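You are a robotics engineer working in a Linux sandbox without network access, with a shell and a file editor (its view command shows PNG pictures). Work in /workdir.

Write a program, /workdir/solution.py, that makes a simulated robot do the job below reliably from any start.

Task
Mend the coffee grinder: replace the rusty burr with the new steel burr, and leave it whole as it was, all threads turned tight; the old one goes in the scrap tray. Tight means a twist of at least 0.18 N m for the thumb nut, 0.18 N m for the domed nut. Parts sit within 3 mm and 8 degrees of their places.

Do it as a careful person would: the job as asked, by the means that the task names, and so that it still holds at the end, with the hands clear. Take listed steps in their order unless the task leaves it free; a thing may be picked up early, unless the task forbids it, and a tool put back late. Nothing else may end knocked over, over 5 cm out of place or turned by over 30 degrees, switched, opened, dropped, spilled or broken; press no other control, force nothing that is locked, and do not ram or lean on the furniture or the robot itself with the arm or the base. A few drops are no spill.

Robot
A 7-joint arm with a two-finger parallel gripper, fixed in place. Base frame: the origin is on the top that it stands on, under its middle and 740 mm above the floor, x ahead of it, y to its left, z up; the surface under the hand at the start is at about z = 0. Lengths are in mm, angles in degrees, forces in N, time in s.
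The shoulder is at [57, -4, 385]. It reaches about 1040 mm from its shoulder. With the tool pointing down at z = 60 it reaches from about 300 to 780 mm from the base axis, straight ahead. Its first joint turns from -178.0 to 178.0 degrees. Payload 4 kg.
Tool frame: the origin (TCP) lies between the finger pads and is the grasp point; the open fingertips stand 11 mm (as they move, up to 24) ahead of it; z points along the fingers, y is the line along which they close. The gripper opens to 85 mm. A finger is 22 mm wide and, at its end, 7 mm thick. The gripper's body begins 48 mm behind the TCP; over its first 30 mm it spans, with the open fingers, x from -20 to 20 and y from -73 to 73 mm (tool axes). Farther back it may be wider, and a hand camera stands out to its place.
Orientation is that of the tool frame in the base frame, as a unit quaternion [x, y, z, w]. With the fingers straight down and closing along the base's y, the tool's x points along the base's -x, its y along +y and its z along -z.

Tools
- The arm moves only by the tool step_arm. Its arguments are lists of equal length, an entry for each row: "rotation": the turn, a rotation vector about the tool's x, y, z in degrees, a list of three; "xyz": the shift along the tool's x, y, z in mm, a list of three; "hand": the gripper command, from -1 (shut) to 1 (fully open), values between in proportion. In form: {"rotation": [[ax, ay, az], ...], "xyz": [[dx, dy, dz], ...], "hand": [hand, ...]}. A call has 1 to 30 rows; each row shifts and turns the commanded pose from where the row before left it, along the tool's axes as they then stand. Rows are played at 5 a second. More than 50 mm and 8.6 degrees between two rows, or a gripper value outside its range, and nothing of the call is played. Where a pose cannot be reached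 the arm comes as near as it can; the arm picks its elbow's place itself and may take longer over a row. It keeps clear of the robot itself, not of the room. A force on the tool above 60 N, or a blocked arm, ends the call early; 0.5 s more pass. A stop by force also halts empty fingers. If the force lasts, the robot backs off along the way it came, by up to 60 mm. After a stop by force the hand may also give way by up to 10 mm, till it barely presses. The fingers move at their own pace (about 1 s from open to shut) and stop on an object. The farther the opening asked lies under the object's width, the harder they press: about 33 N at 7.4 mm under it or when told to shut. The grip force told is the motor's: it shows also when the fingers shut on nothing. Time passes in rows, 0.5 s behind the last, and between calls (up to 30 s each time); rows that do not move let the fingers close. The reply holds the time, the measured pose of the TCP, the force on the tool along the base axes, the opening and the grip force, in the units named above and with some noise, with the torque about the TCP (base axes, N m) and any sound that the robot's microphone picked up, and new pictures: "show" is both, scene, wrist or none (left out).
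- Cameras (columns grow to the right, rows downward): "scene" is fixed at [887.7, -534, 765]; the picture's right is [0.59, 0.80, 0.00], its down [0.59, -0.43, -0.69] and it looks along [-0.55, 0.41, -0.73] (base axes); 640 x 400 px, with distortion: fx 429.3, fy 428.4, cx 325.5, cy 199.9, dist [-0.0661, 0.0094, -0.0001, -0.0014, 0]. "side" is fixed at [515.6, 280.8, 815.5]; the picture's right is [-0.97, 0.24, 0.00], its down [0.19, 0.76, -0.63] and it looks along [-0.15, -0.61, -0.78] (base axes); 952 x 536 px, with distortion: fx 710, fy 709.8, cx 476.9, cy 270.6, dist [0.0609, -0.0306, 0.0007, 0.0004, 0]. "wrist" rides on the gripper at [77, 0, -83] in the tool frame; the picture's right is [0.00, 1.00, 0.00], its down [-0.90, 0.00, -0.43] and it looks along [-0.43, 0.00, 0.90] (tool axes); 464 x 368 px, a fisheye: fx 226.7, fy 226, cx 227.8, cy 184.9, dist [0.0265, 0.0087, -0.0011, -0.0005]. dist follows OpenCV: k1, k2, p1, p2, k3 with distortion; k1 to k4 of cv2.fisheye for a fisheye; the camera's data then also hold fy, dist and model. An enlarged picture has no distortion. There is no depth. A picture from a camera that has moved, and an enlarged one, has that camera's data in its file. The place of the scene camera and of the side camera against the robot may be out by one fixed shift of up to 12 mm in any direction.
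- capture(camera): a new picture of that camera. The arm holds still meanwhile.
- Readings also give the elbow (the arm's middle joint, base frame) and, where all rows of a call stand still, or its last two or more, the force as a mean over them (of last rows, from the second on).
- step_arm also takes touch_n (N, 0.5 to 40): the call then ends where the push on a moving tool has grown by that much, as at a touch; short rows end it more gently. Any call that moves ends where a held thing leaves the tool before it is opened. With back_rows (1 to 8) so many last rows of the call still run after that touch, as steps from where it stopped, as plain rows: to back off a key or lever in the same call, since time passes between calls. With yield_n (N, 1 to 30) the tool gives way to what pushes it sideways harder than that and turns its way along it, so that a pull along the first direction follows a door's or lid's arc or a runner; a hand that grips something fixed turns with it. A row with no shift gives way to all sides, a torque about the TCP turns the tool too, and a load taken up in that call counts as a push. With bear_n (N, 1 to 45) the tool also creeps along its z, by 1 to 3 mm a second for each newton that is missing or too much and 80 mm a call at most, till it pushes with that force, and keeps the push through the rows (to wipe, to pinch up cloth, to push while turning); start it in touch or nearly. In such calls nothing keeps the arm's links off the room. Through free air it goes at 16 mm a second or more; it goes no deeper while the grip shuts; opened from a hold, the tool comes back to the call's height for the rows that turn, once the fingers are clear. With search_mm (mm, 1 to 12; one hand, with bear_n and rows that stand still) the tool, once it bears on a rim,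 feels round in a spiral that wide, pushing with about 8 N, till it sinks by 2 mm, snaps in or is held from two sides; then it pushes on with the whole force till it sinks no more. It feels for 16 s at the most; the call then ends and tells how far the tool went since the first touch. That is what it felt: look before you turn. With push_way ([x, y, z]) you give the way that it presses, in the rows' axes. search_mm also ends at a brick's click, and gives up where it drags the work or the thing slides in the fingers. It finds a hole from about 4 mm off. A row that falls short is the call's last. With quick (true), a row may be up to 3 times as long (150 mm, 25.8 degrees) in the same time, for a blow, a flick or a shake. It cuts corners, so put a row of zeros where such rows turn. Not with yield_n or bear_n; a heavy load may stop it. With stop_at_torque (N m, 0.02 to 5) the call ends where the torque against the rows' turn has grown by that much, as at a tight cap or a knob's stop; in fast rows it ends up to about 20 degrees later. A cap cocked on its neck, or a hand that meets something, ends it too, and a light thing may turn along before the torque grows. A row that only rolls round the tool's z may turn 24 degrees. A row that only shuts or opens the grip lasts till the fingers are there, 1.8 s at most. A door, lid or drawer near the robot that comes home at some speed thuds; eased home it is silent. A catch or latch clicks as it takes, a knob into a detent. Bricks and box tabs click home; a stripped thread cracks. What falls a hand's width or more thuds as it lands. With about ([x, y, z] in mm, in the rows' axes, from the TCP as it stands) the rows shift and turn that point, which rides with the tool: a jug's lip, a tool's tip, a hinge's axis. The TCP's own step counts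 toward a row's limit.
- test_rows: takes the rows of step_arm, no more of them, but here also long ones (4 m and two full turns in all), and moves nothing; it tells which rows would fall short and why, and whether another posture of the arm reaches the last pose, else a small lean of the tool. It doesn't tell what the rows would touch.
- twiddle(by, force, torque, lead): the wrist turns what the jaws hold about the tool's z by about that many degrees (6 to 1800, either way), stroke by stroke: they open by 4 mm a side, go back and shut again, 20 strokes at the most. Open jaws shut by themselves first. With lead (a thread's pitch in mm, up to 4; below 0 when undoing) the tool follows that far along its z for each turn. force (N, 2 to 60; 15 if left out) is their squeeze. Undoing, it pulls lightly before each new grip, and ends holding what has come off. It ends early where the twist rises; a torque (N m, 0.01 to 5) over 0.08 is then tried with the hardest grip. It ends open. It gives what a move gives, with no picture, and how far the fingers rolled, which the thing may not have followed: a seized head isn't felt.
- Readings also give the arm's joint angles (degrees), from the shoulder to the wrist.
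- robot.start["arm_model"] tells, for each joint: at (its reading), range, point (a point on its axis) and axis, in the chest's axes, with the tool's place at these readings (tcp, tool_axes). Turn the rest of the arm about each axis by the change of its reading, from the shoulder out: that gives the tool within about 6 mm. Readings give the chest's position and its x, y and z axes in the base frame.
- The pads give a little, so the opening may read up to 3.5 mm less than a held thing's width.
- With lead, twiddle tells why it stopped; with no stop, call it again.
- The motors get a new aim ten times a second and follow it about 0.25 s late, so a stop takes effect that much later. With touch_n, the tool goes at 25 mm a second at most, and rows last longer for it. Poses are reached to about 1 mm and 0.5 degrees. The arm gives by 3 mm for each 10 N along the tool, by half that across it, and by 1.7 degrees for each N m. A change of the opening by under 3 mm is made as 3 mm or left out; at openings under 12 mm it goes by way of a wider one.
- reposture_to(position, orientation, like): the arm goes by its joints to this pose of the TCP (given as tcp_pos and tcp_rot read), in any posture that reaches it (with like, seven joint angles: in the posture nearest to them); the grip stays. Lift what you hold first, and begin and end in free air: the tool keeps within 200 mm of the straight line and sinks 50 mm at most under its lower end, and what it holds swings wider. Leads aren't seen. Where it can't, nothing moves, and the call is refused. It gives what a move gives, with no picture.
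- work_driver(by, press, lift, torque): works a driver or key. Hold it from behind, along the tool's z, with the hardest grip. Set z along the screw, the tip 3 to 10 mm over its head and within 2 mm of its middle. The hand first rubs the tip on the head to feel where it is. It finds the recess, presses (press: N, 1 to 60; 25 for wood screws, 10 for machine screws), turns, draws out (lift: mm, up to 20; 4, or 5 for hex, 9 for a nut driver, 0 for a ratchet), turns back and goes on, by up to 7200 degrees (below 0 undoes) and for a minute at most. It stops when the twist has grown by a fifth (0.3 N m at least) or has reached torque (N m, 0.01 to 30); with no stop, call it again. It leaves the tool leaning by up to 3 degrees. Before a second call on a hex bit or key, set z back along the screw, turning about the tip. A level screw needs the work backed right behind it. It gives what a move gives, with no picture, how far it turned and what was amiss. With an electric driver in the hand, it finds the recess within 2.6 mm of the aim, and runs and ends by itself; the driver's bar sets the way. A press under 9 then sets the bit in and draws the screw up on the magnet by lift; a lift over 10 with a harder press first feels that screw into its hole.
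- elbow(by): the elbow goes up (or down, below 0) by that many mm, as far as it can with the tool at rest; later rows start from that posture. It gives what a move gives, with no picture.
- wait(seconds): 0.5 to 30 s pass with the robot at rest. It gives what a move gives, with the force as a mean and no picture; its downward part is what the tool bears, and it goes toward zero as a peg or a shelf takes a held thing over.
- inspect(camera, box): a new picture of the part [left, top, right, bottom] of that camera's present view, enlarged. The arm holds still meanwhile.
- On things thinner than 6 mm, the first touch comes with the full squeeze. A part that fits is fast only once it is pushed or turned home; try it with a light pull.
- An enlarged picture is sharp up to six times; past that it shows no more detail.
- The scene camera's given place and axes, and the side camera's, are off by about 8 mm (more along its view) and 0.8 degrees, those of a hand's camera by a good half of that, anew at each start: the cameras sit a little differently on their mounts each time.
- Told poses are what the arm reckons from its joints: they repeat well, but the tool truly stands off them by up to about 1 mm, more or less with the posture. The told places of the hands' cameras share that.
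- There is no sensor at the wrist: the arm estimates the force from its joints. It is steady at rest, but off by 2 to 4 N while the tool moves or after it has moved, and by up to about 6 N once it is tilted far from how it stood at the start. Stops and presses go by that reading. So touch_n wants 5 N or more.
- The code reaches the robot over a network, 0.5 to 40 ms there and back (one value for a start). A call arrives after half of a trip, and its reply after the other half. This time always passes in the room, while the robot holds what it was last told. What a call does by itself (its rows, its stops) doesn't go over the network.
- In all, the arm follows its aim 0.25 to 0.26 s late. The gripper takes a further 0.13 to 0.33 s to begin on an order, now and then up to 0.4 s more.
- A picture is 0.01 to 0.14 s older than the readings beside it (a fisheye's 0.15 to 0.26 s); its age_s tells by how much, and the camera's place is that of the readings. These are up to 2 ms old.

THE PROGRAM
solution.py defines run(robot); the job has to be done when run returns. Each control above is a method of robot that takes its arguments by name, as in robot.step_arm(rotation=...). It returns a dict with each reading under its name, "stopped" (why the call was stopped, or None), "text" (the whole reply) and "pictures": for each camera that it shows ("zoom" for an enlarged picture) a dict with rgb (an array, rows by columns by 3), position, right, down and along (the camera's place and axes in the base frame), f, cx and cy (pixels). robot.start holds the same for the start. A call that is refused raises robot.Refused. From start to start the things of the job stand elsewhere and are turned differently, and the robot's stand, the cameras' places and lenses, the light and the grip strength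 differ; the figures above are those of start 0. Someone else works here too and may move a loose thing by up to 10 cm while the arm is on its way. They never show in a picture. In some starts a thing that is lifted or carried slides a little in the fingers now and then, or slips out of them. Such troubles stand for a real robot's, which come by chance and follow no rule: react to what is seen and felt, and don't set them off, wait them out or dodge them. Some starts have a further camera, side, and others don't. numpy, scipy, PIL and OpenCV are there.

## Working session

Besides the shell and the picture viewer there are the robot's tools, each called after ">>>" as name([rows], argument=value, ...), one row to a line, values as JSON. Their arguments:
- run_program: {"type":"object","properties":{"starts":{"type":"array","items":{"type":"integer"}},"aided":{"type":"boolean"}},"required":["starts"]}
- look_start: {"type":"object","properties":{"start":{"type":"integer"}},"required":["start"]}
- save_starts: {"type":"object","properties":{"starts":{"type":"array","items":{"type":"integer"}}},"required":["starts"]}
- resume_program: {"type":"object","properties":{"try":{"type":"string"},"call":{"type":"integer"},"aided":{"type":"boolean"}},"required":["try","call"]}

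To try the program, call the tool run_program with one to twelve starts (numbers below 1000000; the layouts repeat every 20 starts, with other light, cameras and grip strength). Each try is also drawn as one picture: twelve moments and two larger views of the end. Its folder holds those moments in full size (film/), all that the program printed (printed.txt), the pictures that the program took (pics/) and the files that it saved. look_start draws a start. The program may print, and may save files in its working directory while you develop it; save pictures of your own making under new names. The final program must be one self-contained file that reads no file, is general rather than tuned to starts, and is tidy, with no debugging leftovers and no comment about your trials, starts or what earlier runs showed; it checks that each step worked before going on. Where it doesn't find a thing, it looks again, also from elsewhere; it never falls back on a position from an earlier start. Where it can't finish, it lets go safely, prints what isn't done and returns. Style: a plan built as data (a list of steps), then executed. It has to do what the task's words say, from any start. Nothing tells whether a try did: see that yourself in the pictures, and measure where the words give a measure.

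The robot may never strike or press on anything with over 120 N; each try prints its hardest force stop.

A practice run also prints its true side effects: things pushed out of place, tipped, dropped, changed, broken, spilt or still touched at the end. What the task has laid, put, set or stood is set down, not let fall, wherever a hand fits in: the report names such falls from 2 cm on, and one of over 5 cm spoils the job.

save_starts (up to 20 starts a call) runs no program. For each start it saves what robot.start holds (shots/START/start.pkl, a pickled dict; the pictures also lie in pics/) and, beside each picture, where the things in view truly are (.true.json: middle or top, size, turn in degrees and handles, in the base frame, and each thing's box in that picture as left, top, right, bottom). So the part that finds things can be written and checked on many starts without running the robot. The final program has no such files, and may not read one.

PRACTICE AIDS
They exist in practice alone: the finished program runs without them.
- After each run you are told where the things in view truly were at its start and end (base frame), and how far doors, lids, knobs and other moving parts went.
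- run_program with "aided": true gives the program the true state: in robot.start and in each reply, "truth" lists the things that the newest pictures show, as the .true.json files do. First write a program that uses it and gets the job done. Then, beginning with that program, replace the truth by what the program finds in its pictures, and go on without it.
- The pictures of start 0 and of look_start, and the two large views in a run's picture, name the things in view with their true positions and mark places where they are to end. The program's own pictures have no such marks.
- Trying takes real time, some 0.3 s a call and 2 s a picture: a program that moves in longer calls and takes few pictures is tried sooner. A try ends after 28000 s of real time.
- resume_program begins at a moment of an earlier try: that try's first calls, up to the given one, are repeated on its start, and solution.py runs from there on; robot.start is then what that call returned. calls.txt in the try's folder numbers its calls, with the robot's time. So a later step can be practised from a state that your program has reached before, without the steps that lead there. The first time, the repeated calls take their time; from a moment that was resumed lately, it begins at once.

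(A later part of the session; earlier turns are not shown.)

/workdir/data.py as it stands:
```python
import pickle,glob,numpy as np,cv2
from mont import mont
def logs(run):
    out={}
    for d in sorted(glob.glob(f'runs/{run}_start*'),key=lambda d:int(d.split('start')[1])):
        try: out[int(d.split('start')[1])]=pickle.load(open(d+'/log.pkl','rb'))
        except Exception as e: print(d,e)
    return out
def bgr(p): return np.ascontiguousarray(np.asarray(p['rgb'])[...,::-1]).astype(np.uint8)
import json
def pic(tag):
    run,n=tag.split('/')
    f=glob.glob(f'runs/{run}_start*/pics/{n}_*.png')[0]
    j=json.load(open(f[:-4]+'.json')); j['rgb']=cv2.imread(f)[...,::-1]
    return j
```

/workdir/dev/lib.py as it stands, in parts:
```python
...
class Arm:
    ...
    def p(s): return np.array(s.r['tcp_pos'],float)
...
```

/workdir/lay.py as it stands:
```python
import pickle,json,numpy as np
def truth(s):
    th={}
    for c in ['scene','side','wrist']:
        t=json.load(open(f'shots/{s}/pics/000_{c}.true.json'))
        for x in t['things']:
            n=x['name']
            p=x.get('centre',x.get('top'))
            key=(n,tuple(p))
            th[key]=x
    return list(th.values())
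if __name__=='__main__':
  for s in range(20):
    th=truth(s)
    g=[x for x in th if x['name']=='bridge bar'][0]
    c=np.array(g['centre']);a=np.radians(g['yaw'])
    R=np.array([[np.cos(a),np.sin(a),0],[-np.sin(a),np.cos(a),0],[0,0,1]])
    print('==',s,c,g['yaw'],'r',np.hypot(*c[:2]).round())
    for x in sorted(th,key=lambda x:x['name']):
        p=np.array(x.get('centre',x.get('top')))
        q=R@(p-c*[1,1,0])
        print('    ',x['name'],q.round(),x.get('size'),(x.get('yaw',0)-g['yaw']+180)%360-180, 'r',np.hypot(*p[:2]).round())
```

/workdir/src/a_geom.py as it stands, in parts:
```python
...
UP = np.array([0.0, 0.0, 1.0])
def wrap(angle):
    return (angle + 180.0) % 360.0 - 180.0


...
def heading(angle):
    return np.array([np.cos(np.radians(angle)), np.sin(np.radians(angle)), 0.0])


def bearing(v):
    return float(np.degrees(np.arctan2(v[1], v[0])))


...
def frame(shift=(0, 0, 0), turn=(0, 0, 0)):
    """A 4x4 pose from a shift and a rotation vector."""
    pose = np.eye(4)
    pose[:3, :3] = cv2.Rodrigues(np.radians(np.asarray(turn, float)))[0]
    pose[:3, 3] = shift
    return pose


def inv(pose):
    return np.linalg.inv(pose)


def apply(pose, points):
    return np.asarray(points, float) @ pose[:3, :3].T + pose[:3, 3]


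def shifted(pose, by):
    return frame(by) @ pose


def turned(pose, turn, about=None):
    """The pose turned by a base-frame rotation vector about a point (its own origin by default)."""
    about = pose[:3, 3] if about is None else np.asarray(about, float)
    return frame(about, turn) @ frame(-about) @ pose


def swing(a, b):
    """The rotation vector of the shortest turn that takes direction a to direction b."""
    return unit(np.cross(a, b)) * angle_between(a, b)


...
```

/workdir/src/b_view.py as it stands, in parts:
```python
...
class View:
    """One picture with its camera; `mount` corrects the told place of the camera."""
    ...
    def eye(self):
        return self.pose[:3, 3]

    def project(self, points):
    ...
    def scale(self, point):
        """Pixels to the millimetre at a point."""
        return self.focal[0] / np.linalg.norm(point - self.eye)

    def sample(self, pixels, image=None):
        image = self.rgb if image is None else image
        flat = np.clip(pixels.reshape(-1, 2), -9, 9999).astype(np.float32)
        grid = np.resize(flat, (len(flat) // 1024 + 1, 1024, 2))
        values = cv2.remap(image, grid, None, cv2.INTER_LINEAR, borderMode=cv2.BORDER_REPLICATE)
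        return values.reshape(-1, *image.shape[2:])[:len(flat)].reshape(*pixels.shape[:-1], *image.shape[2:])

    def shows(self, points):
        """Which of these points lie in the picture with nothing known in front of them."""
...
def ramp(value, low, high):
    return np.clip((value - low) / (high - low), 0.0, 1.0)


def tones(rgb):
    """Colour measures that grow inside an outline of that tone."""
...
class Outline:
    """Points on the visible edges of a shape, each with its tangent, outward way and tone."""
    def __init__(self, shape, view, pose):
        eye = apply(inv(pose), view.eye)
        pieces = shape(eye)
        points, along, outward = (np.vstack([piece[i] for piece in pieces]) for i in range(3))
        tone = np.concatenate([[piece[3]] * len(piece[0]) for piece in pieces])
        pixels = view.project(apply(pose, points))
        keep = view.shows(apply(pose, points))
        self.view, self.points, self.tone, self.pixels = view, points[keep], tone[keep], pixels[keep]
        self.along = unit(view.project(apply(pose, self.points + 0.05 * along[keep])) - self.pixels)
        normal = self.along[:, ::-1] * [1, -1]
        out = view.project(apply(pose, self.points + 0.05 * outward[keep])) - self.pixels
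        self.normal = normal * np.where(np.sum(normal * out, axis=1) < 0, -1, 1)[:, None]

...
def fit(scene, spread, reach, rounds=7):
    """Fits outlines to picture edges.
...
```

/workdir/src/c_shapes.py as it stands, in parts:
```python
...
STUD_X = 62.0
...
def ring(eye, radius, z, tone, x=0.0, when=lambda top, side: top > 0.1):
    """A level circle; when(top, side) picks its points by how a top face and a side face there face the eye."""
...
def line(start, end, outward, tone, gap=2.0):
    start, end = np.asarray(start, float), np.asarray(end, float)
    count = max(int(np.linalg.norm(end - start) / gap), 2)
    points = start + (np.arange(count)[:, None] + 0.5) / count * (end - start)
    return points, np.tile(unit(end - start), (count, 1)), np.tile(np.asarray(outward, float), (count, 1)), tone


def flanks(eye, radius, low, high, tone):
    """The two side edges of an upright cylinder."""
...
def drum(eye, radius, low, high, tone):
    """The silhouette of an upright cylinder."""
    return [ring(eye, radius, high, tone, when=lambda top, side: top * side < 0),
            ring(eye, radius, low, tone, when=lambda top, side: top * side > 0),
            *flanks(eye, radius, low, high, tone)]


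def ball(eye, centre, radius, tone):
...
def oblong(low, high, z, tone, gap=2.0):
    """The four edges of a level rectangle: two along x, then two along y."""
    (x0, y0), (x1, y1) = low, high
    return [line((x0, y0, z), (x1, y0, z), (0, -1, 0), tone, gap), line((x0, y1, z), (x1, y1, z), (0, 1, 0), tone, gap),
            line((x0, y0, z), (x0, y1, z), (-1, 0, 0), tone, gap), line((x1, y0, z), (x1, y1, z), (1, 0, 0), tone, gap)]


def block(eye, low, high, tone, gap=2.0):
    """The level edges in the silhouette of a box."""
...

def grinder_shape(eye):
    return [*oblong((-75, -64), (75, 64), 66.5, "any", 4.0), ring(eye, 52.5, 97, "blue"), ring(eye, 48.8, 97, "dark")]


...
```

View /workdir/v/a.png

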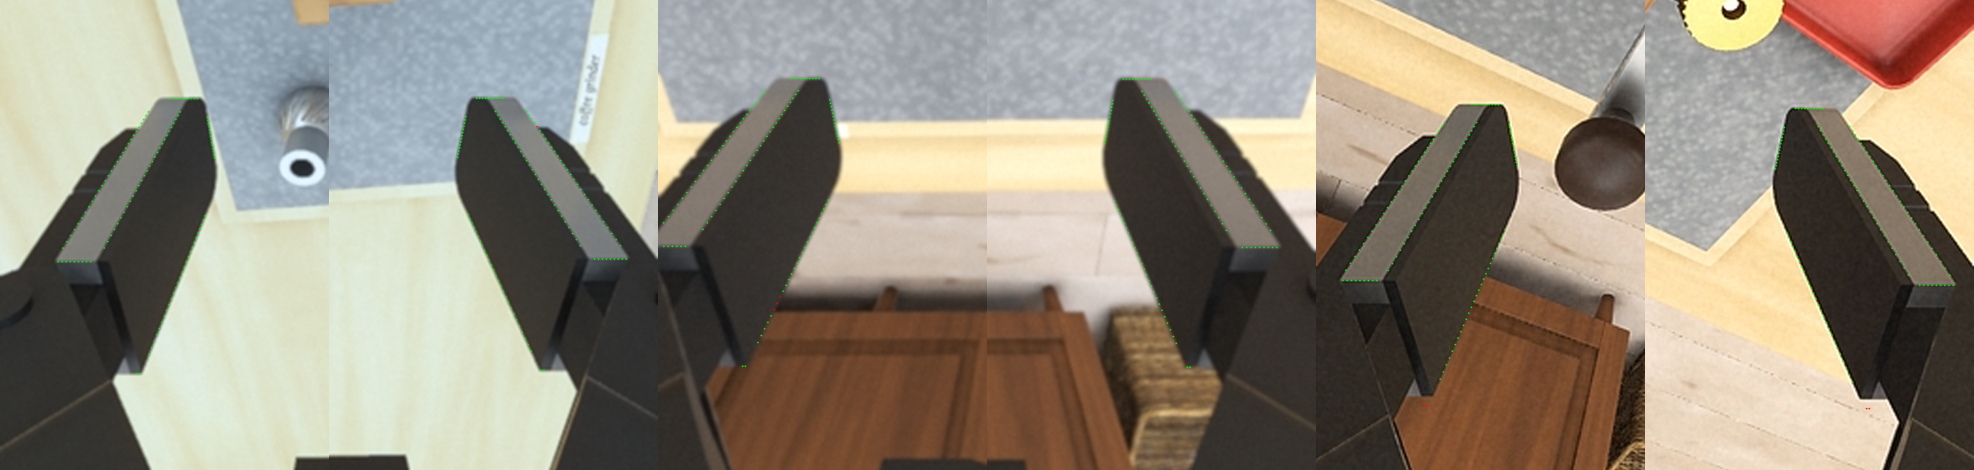

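```bash
cd /workdir; python3 - <<'E'
s=open('src/c_shapes.py').read()
a=s.index("def grinder_shape")
s=s[:a]+'''def open_pads_shape(eye):
    """The finger pads in the tool frame, with the gripper fully open."""
    pieces = []
    for k in (-1, 1):
        pieces += [line((-11, k * 42.75, -24), (-11, k * 42.75, 3), (0, -k, 0), "dark", 0.7),
                   line((11, k * 49.25, -25), (11, k * 49.25, 4), (0, k, 0), "any", 0.7),
                   line((11, k * 44.1, -25), (11, k * 44.1, 4), (0, -k, 0), "light", 0.7),
                   line((-5, k * 42.5, 10.3), (5, k * 42.5, 10.3), UP, "dark", 0.5),
                   line((11, k * 44.5, -26.7), (11, k * 49, -26.7), -UP, "light", 0.2),
                   line((9, k * 43.3, 9.95), (9, k * 48.5, 9.95), UP, "dark", 0.2)]
    return pieces


def grinder_shape(eye):
    return [*oblong((-75, -64), (75, 64), 66.5, "any", 4.0), ring(eye, 52.5, 97, "blue"), ring(eye, 48.8, 97, "dark")]


def bowl_shape(eye):
    return [ring(eye, 52.5, 97, "blue")]


def stud_tip_shape(eye):
    return [ring(eye, 2.1, 0, "light")]


def thumb_nut_shape(eye):
    return [*drum(eye, 13.2, 5.4, 15, "gold"), ring(eye, 3.2, 15, "any"),
            ring(eye, 13.2, 15, "light", when=lambda top, side: (top > 0.1) & (side > 0))]


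def domed_nut_shape(eye):
    return drum(eye, 13.2, 5.2, 15, "dark")


def burr_shape(eye, tone="light"):
    return [ring(eye, 11, 42, tone), ring(eye, 6, 42, "dark"), *flanks(eye, 11, 24, 41, "any"),
            ring(eye, 18.5, 0, "any", when=lambda top, side: side > -0.1)]


def rusty_burr_shape(eye):
    return burr_shape(eye, "any")


def bridge_shape(eye):
    return [*block(eye, (-76, -11, 0), (76, 11, 12), "dark", 2.5), ring(eye, 6.5, 12, "any"),
            ring(eye, 3.75, 12, "any", -STUD_X), ring(eye, 3.75, 12, "any", STUD_X)]


def crank_shape(eye):
    hub = oblong((-11, -11), (11, 11), 25, "any", 1.2)[:3] + oblong((-4.7, -4.7), (4.7, 4.7), 25, "dark", 1.2)
    return [*hub, *oblong((14, -6.85), (56, 6.85), 24.7, "any")[:2], ball(eye, np.array([72.0, 0, 42]), 12, "any")]


def tray_shape(eye):
    return oblong((-45, -45), (45, 45), 23, "red", 3.0)[:2] + oblong((-55, -35), (55, 35), 23, "red", 3.0)[2:]


'''
open('src/c_shapes.py','w').write(s)
E
cat > t7.py <<'E'
from devv import *
import time
np.set_printoptions(linewidth=200,suppress=True)
L=logs('007'); M3,GG=pickle.load(open('M3.pkl','rb'))
def tool(r): return frame(r['tcp_pos'],Rot.from_quat(r['tcp_rot']).as_rotvec(degrees=True))
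D=[];M4={}
for s in L:
    e=[e for e in L[s] if e['tag']=='fing'][0]
    P=View(e['pic']); T=tool(e['r'])
    A=[View(e['pic']) for e in L[s] if e['tag']=='cal']
    def sc0(x):
        P.pose=P.told@frame(x[:3],x[3:6]); return [(P,open_pads_shape,T)]
    x0,q0=fit(sc0,[5,5,5,.6,.6,.6],40,9); m0=frame(x0[:3],x0[3:])
    res=[m0]
    for idx in ([0,1,2,3],[0,2],[1,3],[1]):
        V=[A[i] for i in idx]
        def scene(x):
            m=m0@frame(x[:3],x[3:6]); P.pose=P.told@m; out=[(P,open_pads_shape,T)]
            for i,v in enumerate(V):
                g=frame(x[6:9]+x[10+3*i:13+3*i])@GG[s]@frame(turn=[0,0,x[9]])
                v.pose=v.told@m
                out+=[(v,grinder_shape,g)]+[(v,thumb_nut_shape,g@frame([k*62,0,125])) for k in(-1,1)]
            return out
        t=time.time(); x,q=fit(scene,[1.5,1.5,1.5,.6,.6,.6,2,2,2,1]+[.4]*3*len(V),12,9); res.append(m0@frame(x[:3],x[3:6]))
        if len(idx)==4: xx=x; qq=q; M4[s]=res[-1]
    res.append(M3[s])
    c=inv(T)@P.told
    def err(m,p): return (apply(c@m@inv(c@res[1]),p)-p)
    print(s,round(q0,2),round(qq,2),'G',xx[6:10].round(2),'| err at tip',[err(m,[0,0,20]).round(1).tolist() for m in res[:1]+res[2:]],' far',[err(m,[0,0,130])[:2].round(1).tolist() for m in res[:1]+res[2:]],round(time.time()-t,1))
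pickle.dump(M4,open('M4.pkl','wb'))
E
python3 t7.py | sed 's/, /,/g'
```

```text
1 1.0 0.84 G [ 0.03  0.    0.16 -0.05] | err at tip [[0.0,0.0,0.0],[0.0,0.0,0.0],[0.0,0.0,0.0],[0.0,0.0,0.0],[-0.1,-0.3,0.1]]  far [[0.2,0.1],[0.0,0.0],[0.0,0.0],[0.2,0.0],[-0.1,-0.2]] 0.1
2 0.99 0.85 G [-0.01  0.    0.14 -0.08] | err at tip [[-0.0,0.0,-0.0],[0.0,0.0,0.0],[-0.0,0.0,-0.0],[0.0,0.0,0.0],[0.1,-0.1,0.1]]  far [[-0.1,0.1],[0.0,-0.0],[-0.0,0.0],[0.1,0.1],[0.1,-0.0]] 0.1
3 0.99 0.82 G [ 0.01 -0.04 -0.51 -0.03] | err at tip [[-0.0,-0.0,0.0],[-0.0,-0.0,0.0],[-0.0,-0.0,0.0],[0.0,-0.0,0.0],[0.1,0.0,-0.4]]  far [[-0.0,-0.2],[0.0,-0.0],[-0.0,0.0],[0.2,0.0],[0.2,0.1]] 0.1
4 0.98 0.85 G [-0.07 -0.16 -0.24  0.01] | err at tip [[-0.1,-0.0,-0.0],[-0.0,-0.0,-0.0],[0.0,-0.0,0.0],[-0.0,-0.0,0.0],[0.6,-0.0,-0.7]]  far [[-0.2,-0.0],[-0.1,-0.0],[0.1,0.0],[0.0,0.1],[0.4,0.1]] 0.1
5 0.98 0.84 G [-0.02 -0.01  0.34  0.08] | err at tip [[-0.1,0.0,-0.0],[-0.0,0.0,-0.0],[0.0,0.0,0.0],[0.0,0.0,-0.0],[-0.2,-0.0,0.3]]  far [[-0.3,0.2],[-0.1,0.0],[0.0,0.1],[0.0,0.1],[-0.1,-0.0]] 0.1
8 0.99 0.82 G [ 0.12 -0.05 -1.14 -0.18] | err at tip [[-0.0,0.0,-0.0],[0.0,0.0,-0.0],[-0.0,-0.0,-0.0],[0.0,-0.0,-0.0],[-0.4,0.2,-1.0]]  far [[-0.0,0.2],[-0.0,0.1],[-0.0,-0.0],[0.1,-0.1],[-0.2,0.0]] 0.1
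10 0.99 0.84 G [-0.06  0.04 -0.3  -0.1 ] | err at tip [[0.0,-0.0,0.0],[0.0,-0.0,0.0],[-0.0,-0.0,-0.0],[0.0,-0.0,0.0],[-0.1,0.2,-0.3]]  far [[0.0,0.0],[0.0,0.0],[-0.0,0.0],[0.1,0.0],[-0.1,0.1]] 0.1
11 0.99 0.85 G [ 0.02  0.01  0.38 -0.22] | err at tip [[-0.0,-0.0,-0.0],[-0.0,-0.0,-0.0],[-0.0,-0.0,0.0],[0.0,-0.0,0.0],[0.3,0.1,0.3]]  far [[-0.1,0.0],[-0.0,-0.1],[-0.0,-0.0],[0.1,-0.0],[0.3,0.1]] 0.1
14 0.99 0.85 G [-0.06  0.01  0.12  0.1 ] | err at tip [[-0.1,0.0,-0.0],[-0.0,0.0,-0.0],[0.0,0.0,0.0],[-0.0,0.0,-0.0],[-0.0,-0.1,0.2]]  far [[-0.3,0.2],[-0.1,0.0],[0.1,0.1],[-0.1,0.1],[-0.0,-0.1]] 0.1
16 1.0 0.86 G [-0.06  0.02  0.42  0.02] | err at tip [[-0.1,-0.0,-0.1],[0.0,-0.0,-0.0],[-0.0,0.0,-0.0],[-0.0,-0.0,-0.0],[-0.0,-0.2,0.8]]  far [[-0.5,-0.0],[0.0,-0.1],[-0.1,0.0],[-0.0,-0.0],[0.0,-0.2]] 0.1
17 0.99 0.84 G [ 0.14 -0.18 -0.23 -0.13] | err at tip [[-0.1,0.0,-0.1],[-0.0,0.0,-0.0],[-0.0,0.0,-0.0],[-0.0,0.0,-0.0],[-0.1,-0.4,-0.2]]  far [[-0.5,0.3],[-0.1,0.1],[-0.1,0.0],[-0.0,0.1],[-0.0,-0.4]] 0.1
19 0.99 0.85 G [ 0.01 -0.    0.33 -0.1 ] | err at tip [[0.1,-0.0,0.0],[-0.0,-0.0,-0.0],[0.0,-0.0,0.0],[0.0,-0.0,-0.0],[-0.1,0.1,0.4]]  far [[0.3,-0.2],[-0.1,-0.0],[0.1,0.0],[0.0,0.0],[-0.1,0.1]] 0.1
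```

```bash
cd /workdir; python3 - <<'E'
import pickle,numpy as np
for s in (0,1,5,10,13):
    d=pickle.load(open(f'shots/{s}/start.pkl','rb'))
    am=d['arm_model']
    if s==0: print(am); print({c:{k:v for k,v in p.items() if k!='rgb'} for c,p in d['pictures'].items()}); print(d.keys())
    j=am['joints'] if isinstance(am,dict) and 'joints' in am else am
    print(s,d['tcp_pos'],d['tcp_rot'],d['opening'],d['joint angles'],d.get('chest position'),[x['point'] for x in j[:2]] if isinstance(j,list) else '',list(d['pictures']))
E
tail -5 runs/006_start0/calls.txt | cut -c1-200
```

```text
{'at': [-37.07, 26.62, 15.82, 70.47, -7.1, 83.88, -127.92], 'range': [[-175.0, 175.0], [-126.0, 126.0], [-175.0, 175.0], [2.0, 145.0], [-175.0, 175.0], [-117.0, 117.0], [-175.0, 175.0]], 'point': [[60.0, 0.0, -128.3], [56.8, -4.3, 0.0], [128.1, -66.2, 188.1], [208.3, -119.1, 375.4], [340.7, -278.5, 352.2], [405.6, -361.4, 340.9], [405.7, -361.1, 173.4]], 'axis': [[0.0, 0.0, 1.0], [0.6028, 0.7979, 0.0], [-0.3575, 0.2701, -0.894], [0.7744, 0.6207, -0.1222], [-0.6114, 0.784, 0.1075], [0.7886, 0.6149, 0.0006], [0.0001, -0.0011, 1.0]], 'slides': [False, False, False, False, False, False, False], 'tcp': [405.7, -361.0, 31.4], 'tool_axes': [[-1.0, -0.0005, 0.0001], [-0.0005, 1.0, 0.0011], [-0.0001, 0.0011, -1.0]]}
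{'scene': {'position': array([ 887.7, -534. ,  765. ]), 'right': array([0.5941, 0.8044, 0.    ]), 'down': array([ 0.5852, -0.4322, -0.6862]), 'along': array([-0.5519,  0.4076, -0.7275]), 'f': 429.3, 'cx': 325.5, 'cy': 199.9, 'fy': 428.4, 'dist': array([-0.0661,  0.0094, -0.0001, -0.0014,  0.    ]), 'model': 'radial', 'age_s': 0.09}, 'wrist': {'position': array([ 328.9, -361.7,  499.6]), 'right': array([6.e-04, 1.e+00, 1.e-03]), 'down': array([ 0.9029, -0.001 ,  0.4298]), 'along': array([ 4.298e-01,  7.000e-04, -9.029e-01]), 'f': 226.7, 'cx': 227.8, 'cy': 184.9, 'fy': 226.0, 'dist': array([ 0.0265,  0.0087, -0.0011, -0.0005]), 'model': 'fisheye', 'age_s': 0.205}, 'side': {'position': array([515.6, 280.8, 815.5]), 'right': array([-0.9707,  0.2401,  0.    ]), 'down': array([ 0.1871,  0.7566, -0.6265]), 'along': array([-0.1504, -0.6081, -0.7794]), 'f': 710.0, 'cx': 476.9, 'cy': 270.6, 'fy': 709.8, 'dist': array([ 0.0609, -0.0306,  0.0007,  0.0004,  0.    ]), 'model': 'radial', 'age_s': 0.102}}
dict_keys(['stopped', 'text', 'time_s', 'tcp_pos', 'tcp_rot', 'contact_force', 'torque', 'opening', 'gripper_force', 'joint angles', 'elbow', 'chest position', 'chest axes', 'pictures', 'arm_model'])
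0 [405.6, -361.0, 416.3] [0.0, 1.0, 0.001, 0.0] 85.2 [-37.1, 26.6, 15.8, 70.5, -7.1, 83.9, -127.9] [0.0, -0.2, 385.0]  ['scene', 'wrist', 'side']
1 [454.1, 297.7, 348.7] [0.001, 1.0, 0.001, 0.0] 85.2 [26.8, 28.8, -16.2, 80.2, 8.0, 72.0, 136.4] [-0.1, -0.0, 384.9]  ['scene', 'wrist', 'side']
5 [43.8, 430.2, 382.3] [-0.001, 1.0, 0.001, 0.0] 85.2 [89.8, 18.1, -3.0, 89.2, 1.0, 72.7, 87.1] [-0.0, -0.0, 384.8]  ['scene', 'wrist', 'side']
10 [-96.2, -449.6, 342.9] [0.0, 1.0, 0.0, 0.0] 85.3 [-106.9, 25.6, 3.8, 85.3, -1.7, 69.2, -69.1] [0.0, 0.0, 384.9]  ['scene', 'wrist', 'side']
13 [413.3, -201.1, 416.0] [0.0, 1.0, 0.0, 0.0] 85.0 [-9.2, 14.1, 26.9, 89.5, -6.5, 77.9, -143.3] [0.1, 0.1, 384.8]  ['scene', 'wrist', 'side']
285 673.0 s step_arm
286 674.3 s step_arm
287 674.3 s inspect
288 675.6 s step_arm
289 677.7 s step_arm
```

```bash
cd /workdir; cat >> src/a_geom.py <<'E'
def pointing(position, head, lean=(0, 0, 0)):
    """A tool pose with the fingers down and the camera toward the bearing `head`, then leaned."""
    return turned(frame(position, head * UP) @ frame(turn=(180, 0, 0)), lean)


def lean_of(tool):
    return swing(-UP, tool[:3, 2])


def head_of(tool):
    return bearing(turned(tool, -lean_of(tool))[:3, 0])


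def backed(tool, by):
    return tool @ frame((0, 0, -by))


def apart(a, b):
    """The level distance between two poses."""
    return float(np.linalg.norm((a - b)[:2, 3]))


def box_points(box, gap=1e9):
    """A lattice through a box (low corner, high corner); its corners alone by default."""
    axes = [np.linspace(low, high, int((high - low) / gap) + 2) for low, high in zip(*box)]
    return np.stack(np.meshgrid(*axes), axis=-1).reshape(-1, 3)


def box_distance(points, pose, box):
    local = apply(inv(pose), points)
    beyond = np.maximum(box[0] - local, local - box[1])
    return float(np.min(np.linalg.norm(np.maximum(beyond, 0), axis=1) + np.minimum(beyond.max(axis=1), 0)))


E
python3 - <<'E'
s=open('/workdir/src/b_view.py').read()
s+='''def refine(views, shape, pose, spread, reach):
    """The pose that fits the views best, and its share.

    `spread` holds the expected shifts and turns in the pose's own axes, `reach` how many mm it may be off.
    """
    pixels = reach * max(view.scale(pose[:3, 3]) for view in views)
    x, share = fit(lambda x: [(view, shape, pose @ frame(x[:3], x[3:])) for view in views],
                   np.maximum(spread, 1e-3), np.clip(pixels, 5, 60))
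    return pose @ frame(x[:3], x[3:]), share


def search(view, shape, poses, half, step):
    """Slides each pose over a level square about its place; gives (score, pose) of the best spots, best first."""
    line = np.arange(-half, half + 0.1, step)
    shifts = np.stack(np.meshgrid(line, line, [0.0]), axis=-1).reshape(-1, 3)
    blurred = cv2.GaussianBlur(view.rgb, (0, 0), 0.7)
    found = []
    for pose in poses:
        outline = Outline(shape, view, pose)
        if len(outline.points) < 12:
            continue
        some = slice(None, None, len(outline.points) // 60 + 1)
        pixels = view.project(apply(pose, outline.points[some]) + shifts[:, None])
        across = outline.normal[some] * max(0.6 * step * view.scale(pose[:3, 3]), 1.5)
        inner, outer = view.sample(pixels - across, blurred), view.sample(pixels + across, blurred)
        score = ramp(np.linalg.norm(inner - outer, axis=-1) / ((inner + outer).mean(axis=-1) / 2 + 40.0), 0.1, 0.5)
        for (name, inside), outside in zip(tones(inner).items(), tones(outer).values()):
            rows = outline.tone[some] == name
            score[:, rows] *= ramp((inside - outside)[:, rows], 0.0, 0.08)
        score = score.mean(axis=1)
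        found.append((float(score.max()), shifted(pose, shifts[score.argmax()])))
    return sorted(found, key=lambda item: -item[0])


'''
open('/workdir/src/b_view.py','w').write(s)
E
cat > src/d_arm.py <<'E'
# ---------------------------------------------------------------- the arm

class Trouble(Exception):
    """Something did not go as it should; the step may be tried again."""


def fingertip(opening):
    """How far the fingertips stand ahead of the TCP."""
    return float(np.interp(opening, (26, 40, 60, 85), (23.7, 22.0, 18.6, 10.5)))


def gripper_boxes(opening):
    """The fingers and the palm, in the tool frame."""
    tip, half = fingertip(opening), opening / 2
    finger = [((-12, half - 0.5, tip - 38), (12, half + 8, tip + 0.3)),
              ((-14, half + 1, tip - 85), (14, half + 16, tip - 12)),
              ((-20, half + 3, -90), (20, half + 32, tip - 42)),
              ((-20, half + 3, -90), (20, 73, tip - 60))]
    mirrored = [((low[0], -high[1], low[2]), (high[0], -low[1], high[2])) for low, high in finger]
    return np.array(finger + mirrored + [((-20, -45, -90), (20, 45, -48)), ((-45, -45, -200), (45, 45, -76))], float)


def hand_points(opening):
    """Points through all of the hand, camera included, in the tool frame."""
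    return np.vstack([box_points(box, 14) for box in (*gripper_boxes(opening), ((40, -25, -110), (110, 25, -61)))])


class Arm:
    """Moves the tool by poses in the base frame. The twist is the camera's bearing against the arm's own."""

    WRIST = 310.0
    NEAREST, FARTHEST = 255.0, 708.0

    def __init__(self, robot):
        self.robot, self.reading, self.hand = robot, robot.start, 1.0
        self.shoulder = np.add(robot.start["chest position"], [*robot.start["arm_model"]["point"][0][:2], 0.0])

    @property
    def pose(self):
        return frame(self.reading["tcp_pos"], Rot.from_quat(self.reading["tcp_rot"]).as_rotvec(degrees=True))

    @property
    def opening(self):
        return self.reading["opening"]

    @property
    def twist(self):
        last_joint = self.reading["joint angles"][6]
        return last_joint + wrap(self.twist_at(self.pose) - last_joint)

    def azimuth(self, pose):
        return bearing(pose[:3, 3] - self.shoulder)

    def twist_at(self, tool):
        return wrap(head_of(tool) - self.azimuth(tool))

    def reaches(self, tool, margin=0.0):
        span = np.linalg.norm(backed(tool, self.WRIST)[:3, 3] - self.shoulder)
        return self.NEAREST + margin < span < self.FARTHEST - margin

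    def within_reach(self, tool):
        """The pose, leaned in or out as little as it takes to reach it."""
        axis = np.cross(heading(self.azimuth(tool)), UP)
        for lean in sorted(range(-30, 31, 2), key=abs):
            if self.reaches(turned(tool, lean * axis)):
                return turned(tool, lean * axis)
        raise Trouble("a place is out of the arm's reach")

    def call(self, name, **arguments):
        """Runs a control of the robot; gives why it stopped early, or None."""
        self.reading = getattr(self.robot, name)(**arguments)
        if "out of reach" in self.reading["text"]:
            raise Trouble("the arm fell short of a pose")
        return self.reading["stopped"]

    def rows(self, steps, **options):
        """Plays steps, each a pose in the frame of the one before."""
        for first in range(0, len(steps), 30):
            part = np.array(steps[first:first + 30])
            stopped = self.call("step_arm", rotation=Rot.from_matrix(part[:, :3, :3]).as_rotvec(degrees=True).tolist(),
                                xyz=part[:, :3, 3].tolist(), hand=[self.hand] * len(part), **options)
            if stopped:
                return stopped
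        return None

    def move(self, target, twist=None, step=45.0, **options):
        """Goes to a pose along an arc about the shoulder, by the shortest roll unless a twist is given."""
        twist = self.twist + wrap(self.twist_at(target) - self.twist) if twist is None else twist
        start, end = (np.array([self.azimuth(pose), np.hypot(*(pose[:2, 3] - self.shoulder[:2])), pose[2, 3],
                                roll, *lean_of(pose)]) for pose, roll in ((self.pose, self.twist), (target, twist)))
        change = end - start
        change[0] = wrap(change[0])
        length = np.linalg.norm([np.radians(change[0]) * max(start[1], end[1]), *change[1:3]])
        turn = np.hypot(change[0] + change[3], np.linalg.norm(change[4:]))
        poses = []
        for share in np.linspace(0, 1, int(max(length / step, turn / 8.0)) + 2):
            azimuth, radius, z, roll, *lean = start + share * change
            poses.append(pointing(self.shoulder * [1, 1, 0] + radius * heading(azimuth) + z * UP, azimuth + roll, lean))
        return self.rows([inv(a) @ b for a, b in zip(poses, poses[1:])], **options)

    def go(self, target, twist=None, step=45.0):
        """A move through free air."""
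        stopped = self.move(target, twist, step)
        if stopped:
            raise Trouble(stopped)

    def settle(self, target, tolerance=0.35):
        for _ in range(4):
            if apart(self.pose, target) < tolerance and abs(self.pose[2, 3] - target[2, 3]) < 0.8:
                return
            self.go(target)

    def grip(self, opening):
        self.hand = float(np.clip(opening / 42.5 - 1, -1, 1))
        self.rows([np.eye(4)] * 2)

    def roll(self, degrees, rise=0.0, step=23.9, **options):
        """Rolls about the fingers, anticlockwise as seen from above, while rising."""
        count = int(np.ceil(abs(degrees) / step))
        return self.rows([frame((0, 0, -rise / count), (0, 0, -degrees / count))] * count, **options)


E
cat > src/e_things.py <<'E'
# ---------------------------------------------------------------- the things of the job

FELT_Z = 9.0


@dataclass(eq=False)
class Thing:
    name: str
    shape: Callable
    boxes: list                 # what it fills, in its own frame
    pose: np.ndarray = None     # in the base frame, once it has been seen

    def solids(self):
        return [] if self.pose is None else [(self.pose, np.array(box, float)) for box in self.boxes]

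    def corners(self, pose=None):
        return apply(self.pose if pose is None else pose, np.vstack([box_points(box) for box in self.boxes]))


@dataclass(eq=False)
class Part(Thing):
    seat: np.ndarray = None     # its place in the grinder's frame
    entry: float = 161.0        # height of the tip that it goes over, in the grinder's frame
    grip_z: float = 26.0        # the TCP stands this far over its underside
    width: float = 22.0         # between the pads
    is_round: bool = True
    rest_pitch: float = 0.0     # how far it tips when it lies on the board
    turns: float = 0.0          # of its thread
    mounted: bool = True
    hold: np.ndarray = None     # its pose in the tool frame while it is held


def upright_box(radius, low, high, x=0.0):
    return (x - radius, -radius, low), (x + radius, radius, high)


def make_things():
    nut = dict(width=25.5, grip_z=26.2)
    burr = dict(boxes=[upright_box(19, 0, 20), upright_box(11, 20, 42)], seat=frame((0, 0, 69)), grip_z=50.0)
    things = [
        Thing("grinder", grinder_shape, [((-75, -67, FELT_Z), (75, 67, 68)), upright_box(53, 68, 97),
                                         upright_box(5, 97, 161), upright_box(8, 68, 137, -STUD_X),
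                                         upright_box(8, 68, 137, STUD_X)]),
        Thing("scrap tray", tray_shape, [((-55, -45, 0), (55, 45, 24))]),
        Part("domed nut", domed_nut_shape, [upright_box(13.2, 0, 20)], seat=frame((0, 0, 150)), turns=6.5, **nut),
        Part("crank", crank_shape, [upright_box(11, 0, 25), ((11, -7, 19), (80, 7, 25)), upright_box(12, 25, 54, 72)],
             seat=frame((0, 0, 125), -90 * UP), grip_z=27.0, is_round=False, rest_pitch=16.0),
        *(Part(name, thumb_nut_shape, [upright_box(13.2, 0, 15)], seat=frame((x, 0, 125)), entry=137.0, turns=7.0, **nut)
          for name, x in (("first thumb nut", STUD_X), ("second thumb nut", -STUD_X))),
        Part("bridge", bridge_shape, [((-76, -11, 0), (76, 11, 12))], seat=frame((0, 0, 113)), grip_z=25.7,
             is_round=False),
        Part("rusty burr", rusty_burr_shape, **burr),
        Part("new burr", burr_shape, mounted=False, **burr)]
    return {thing.name: thing for thing in things}


E
sed -i '1i from dataclasses import dataclass\nfrom typing import Callable\n' src/a_geom.py
cat > t8.py <<'E'
from devv import *
import time
np.set_printoptions(linewidth=200,suppress=True)
from lay import truth
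for s in range(20):
    d=pickle.load(open(f'shots/{s}/start.pkl','rb'))
    t=[x for x in truth(s) if x['name']=='bridge bar'][0]['centre']
    out=[]
    for c in ('scene','side','wrist'):
        v=View(d['pictures'][c]); t0=time.time()
        f=search(v,bowl_shape,[frame((x,y,0)) for x in range(-720,801,160) for y in range(-720,801,160) if 150<np.hypot(x,y)<950],80,5)
        out.append([(round(a,2),int(np.hypot(*(p[:2,3]-t[:2])))) for a,p in f[:3]])
    print(s,out,round(time.time()-t0,1))
E
python3 t8.py
```

```text
0 [[(0.6, 20), (0.45, 15), (0.32, 813)], [(0.77, 10), (0.36, 5), (0.24, 205)], [(0.55, 5), (0.54, 5), (0.36, 732)]] 0.2
1 [[(0.81, 18), (0.44, 580), (0.41, 576)], [(0.54, 19), (0.45, 236), (0.35, 236)], [(0.76, 2), (0.42, 666), (0.28, 729)]] 0.2
2 [[(0.53, 14), (0.52, 14), (0.46, 661)], [(0.5, 4), (0.35, 24), (0.33, 766)], [(0.44, 149), (0.35, 127), (0.3, 419)]] 0.2
3 [[(0.65, 11), (0.5, 867), (0.45, 872)], [(0.7, 5), (0.4, 1104), (0.35, 1108)], [(0.73, 750), (0.61, 11), (0.5, 745)]] 0.2
4 [[(0.72, 14), (0.37, 731), (0.34, 25)], [(0.63, 6), (0.31, 744), (0.26, 46)], [(0.39, 118), (0.34, 529), (0.28, 14)]] 0.2
5 [[(0.56, 21), (0.37, 69), (0.36, 181)], [(0.7, 15), (0.41, 273), (0.32, 195)], [(0.66, 15), (0.62, 115), (0.35, 925)]] 0.2
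6 [[(0.64, 18), (0.56, 957), (0.47, 1161)], [(0.66, 1033), (0.62, 7), (0.61, 7)], [(1.0, 437), (0.88, 10), (0.66, 11)]] 0.1
7 [[(0.93, 734), (0.66, 10), (0.38, 865)], [(0.53, 6), (0.39, 1026), (0.37, 1302)], [(0.72, 519), (0.53, 10), (0.44, 14)]] 0.1
8 [[(0.72, 22), (0.27, 20), (0.26, 720)], [(0.7, 10), (0.51, 726), (0.37, 0)], [(0.67, 7), (0.62, 5), (0.26, 393)]] 0.2
9 [[(0.77, 21), (0.71, 1422), (0.62, 24)], [(0.93, 1078), (0.67, 9), (0.41, 14)], [(0.6, 1), (0.32, 20), (0.28, 618)]] 0.2
10 [[(0.95, 915), (0.74, 2), (0.68, 909)], [(0.8, 14), (0.67, 166), (0.35, 898)], [(0.59, 3), (0.35, 684), (0.28, 176)]] 0.3
11 [[(0.61, 25), (0.51, 1067), (0.35, 698)], [(0.56, 15), (0.32, 7), (0.28, 150)], [(0.52, 11), (0.39, 5), (0.32, 650)]] 0.2
12 [[(0.59, 21), (0.51, 825), (0.3, 710)], [(0.62, 7), (0.54, 5), (0.28, 259)], [(0.45, 11), (0.45, 125), (0.4, 340)]] 0.3
13 [[(0.57, 5), (0.31, 748), (0.29, 87)], [(0.61, 14), (0.34, 105), (0.33, 498)], [(0.85, 679), (0.62, 0), (0.37, 454)]] 0.2
14 [[(0.69, 16), (0.41, 173), (0.25, 140)], [(0.59, 16), (0.26, 601), (0.24, 1074)], [(0.73, 3), (0.44, 334), (0.32, 87)]] 0.2
15 [[(0.66, 10), (0.24, 34), (0.23, 250)], [(0.57, 15), (0.46, 25), (0.33, 1133)], [(0.63, 5), (0.45, 673), (0.44, 490)]] 0.2
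16 [[(0.53, 18), (0.34, 338), (0.32, 129)], [(0.54, 5), (0.32, 107), (0.28, 558)], [(0.7, 0), (0.32, 516), (0.29, 612)]] 0.2
17 [[(0.69, 26), (0.32, 770), (0.32, 1019)], [(0.65, 5), (0.43, 270), (0.39, 0)], [(0.74, 652), (0.54, 7), (0.45, 5)]] 0.2
18 [[(0.59, 28), (0.56, 989), (0.51, 984)], [(0.64, 10), (0.64, 10), (0.51, 667)], [(0.45, 5), (0.45, 5), (0.29, 146)]] 0.2
19 [[(0.76, 5), (0.43, 742), (0.34, 212)], [(0.75, 1117), (0.65, 5), (0.41, 1280)], [(0.5, 11), (0.45, 18), (0.35, 422)]] 0.2
```

```bash
cd /workdir; python3 - <<'E'
s=open('/workdir/src/b_view.py').read()
s=s.replace("""        self.view, self.points, self.tone, self.pixels = view, points[keep], tone[keep], pixels[keep]
""","""        self.points, self.tone, self.pixels = points[keep], tone[keep], pixels[keep]
        self.view, self.in_sight = view, np.sum(keep) / max(len(keep), 1)
""")
s=s.replace("""        if len(outline.points) < 12:
            continue
        some""","""        if outline.in_sight < 0.5:
            continue
        some""")
s=s.replace("score = score.mean(axis=1)\n        found","score = score.mean(axis=1) * np.sqrt(outline.in_sight)\n        found")
open('/workdir/src/b_view.py','w').write(s)
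E
cat > t8.py <<'E'
from devv import *
import time
np.set_printoptions(linewidth=200,suppress=True)
from lay import truth
def sh(eye): return [ring(eye,50,97,'blue'),ring(eye,47,97,'blue')]
for s in range(20):
    d=pickle.load(open(f'shots/{s}/start.pkl','rb'))
    t=[x for x in truth(s) if x['name']=='bridge bar'][0]['centre']
    out=[]
    for c in ('scene','side','wrist'):
        v=View(d['pictures'][c]); t0=time.time()
        g=np.arange(-900,901,6.); P=np.stack(np.meshgrid(g,g,[85.]),-1)[:,:,0]
        col=v.sample(v.project(P)); ok=v.shows(P)
        b=ramp(tones(col)['blue'],0.15,0.3)*ok
        k=cv2.getStructuringElement(cv2.MORPH_ELLIPSE,(17,17)).astype(float); k/=k.sum()
        k2=cv2.getStructuringElement(cv2.MORPH_ELLIPSE,(31,31)).astype(float); k2/=k2.sum()
        sc=1.4*(cv2.filter2D(b,-1,k)-cv2.filter2D(b,-1,k2))
        o=[]
        for i in range(2):
            j=np.unravel_index(sc.argmax(),sc.shape); o.append((round(sc[j],2),int(np.hypot(*(P[j][:2]-t[:2]))))); sc[np.linalg.norm(P-P[j],axis=-1)<100]=0
        out.append(o)
    print(s,str(out).replace('np.float64',''),round(time.time()-t0,1))
E
python3 t8.py
```

```text
0 [[(np.float32(0.13), 9), (np.float32(0.0), 768)], [(np.float32(0.17), 6), (np.float32(0.0), 798)], [(np.float32(0.13), 6), (np.float32(0.0), 768)]] 0.0
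1 [[(np.float32(0.21), 14), (np.float32(0.03), 565)], [(np.float32(0.09), 23), (np.float32(0.0), 131)], [(np.float32(0.28), 20), (np.float32(0.06), 607)]] 0.0
2 [[(np.float32(0.05), 30), (np.float32(0.0), 246)], [(np.float32(0.08), 19), (np.float32(0.0), 241)], [(np.float32(0.04), 56), (np.float32(0.0), 229)]] 0.0
3 [[(np.float32(0.04), 15), (np.float32(0.0), 104)], [(np.float32(0.05), 13), (np.float32(0.0), 373)], [(np.float32(0.18), 8), (np.float32(0.0), 403)]] 0.0
4 [[(np.float32(0.21), 14), (np.float32(0.0), 198)], [(np.float32(0.1), 13), (np.float32(0.0), 97)], [(np.float32(0.05), 43), (np.float32(0.0), 195)]] 0.0
5 [[(np.float32(0.13), 13), (np.float32(0.0), 709)], [(np.float32(0.07), 16), (np.float32(0.01), 113)], [(np.float32(0.07), 9), (np.float32(0.0), 775)]] 0.0
6 [[(np.float32(0.02), 26), (np.float32(0.0), 821)], [(np.float32(0.03), 8), (np.float32(0.0), 1120)], [(np.float32(0.27), 10), (np.float32(0.0), 796)]] 0.0
7 [[(np.float32(0.09), 25), (np.float32(0.0), 192)], [(np.float32(0.13), 13), (np.float32(0.0), 232)], [(np.float32(0.16), 1), (np.float32(0.0), 216)]] 0.0
8 [[(np.float32(0.05), 27), (np.float32(0.0), 774)], [(np.float32(0.09), 12), (np.float32(0.01), 100)], [(np.float32(0.18), 3), (np.float32(0.0), 762)]] 0.0
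9 [[(np.float32(0.1), 26), (np.float32(0.0), 218)], [(np.float32(0.2), 9), (np.float32(0.0), 216)], [(np.float32(0.13), 12), (np.float32(0.0), 769)]] 0.0
10 [[(np.float32(0.19), 5), (np.float32(0.0), 730)], [(np.float32(0.19), 9), (np.float32(0.0), 760)], [(np.float32(0.05), 20), (np.float32(0.0), 790)]] 0.0
11 [[(np.float32(0.2), 27), (np.float32(0.0), 1159)], [(np.float32(0.23), 27), (np.float32(0.0), 576)], [(np.float32(0.1), 12), (np.float32(0.0), 763)]] 0.0
12 [[(np.float32(0.09), 12), (np.float32(0.0), 114)], [(np.float32(0.13), 20), (np.float32(0.0), 363)], [(np.float32(0.01), 15), (np.float32(0.0), 423)]] 0.0
13 [[(np.float32(0.23), 5), (np.float32(0.0), 404)], [(np.float32(0.15), 25), (np.float32(0.0), 462)], [(np.float32(0.13), 3), (np.float32(0.0), 782)]] 0.0
14 [[(np.float32(0.11), 14), (np.float32(0.0), 98)], [(np.float32(0.23), 7), (np.float32(0.0), 203)], [(np.float32(0.18), 12), (np.float32(0.0), 800)]] 0.0
15 [[(np.float32(0.1), 1), (np.float32(0.0), 204)], [(np.float32(0.14), 14), (np.float32(0.0), 740)], [(np.float32(0.15), 52), (np.float32(0.02), 74)]] 0.0
16 [[(np.float32(0.05), 23), (np.float32(0.0), 754)], [(np.float32(0.04), 7), (np.float32(0.01), 96)], [(np.float32(0.14), 4), (np.float32(0.0), 778)]] 0.0
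17 [[(np.float32(0.17), 18), (np.float32(0.0), 732)], [(np.float32(0.14), 3), (np.float32(0.0), 103)], [(np.float32(0.17), 6), (np.float32(0.0), 1146)]] 0.0
18 [[(np.float32(0.19), 32), (np.float32(0.0), 619)], [(np.float32(0.12), 19), (np.float32(0.0), 175)], [(np.float32(0.08), 1), (np.float32(0.0), 805)]] 0.0
19 [[(np.float32(0.21), 5), (np.float32(0.0), 796)], [(np.float32(0.2), 10), (np.float32(0.0), 784)], [(np.float32(0.07), 14), (np.float32(0.0), 354)]] 0.0
```

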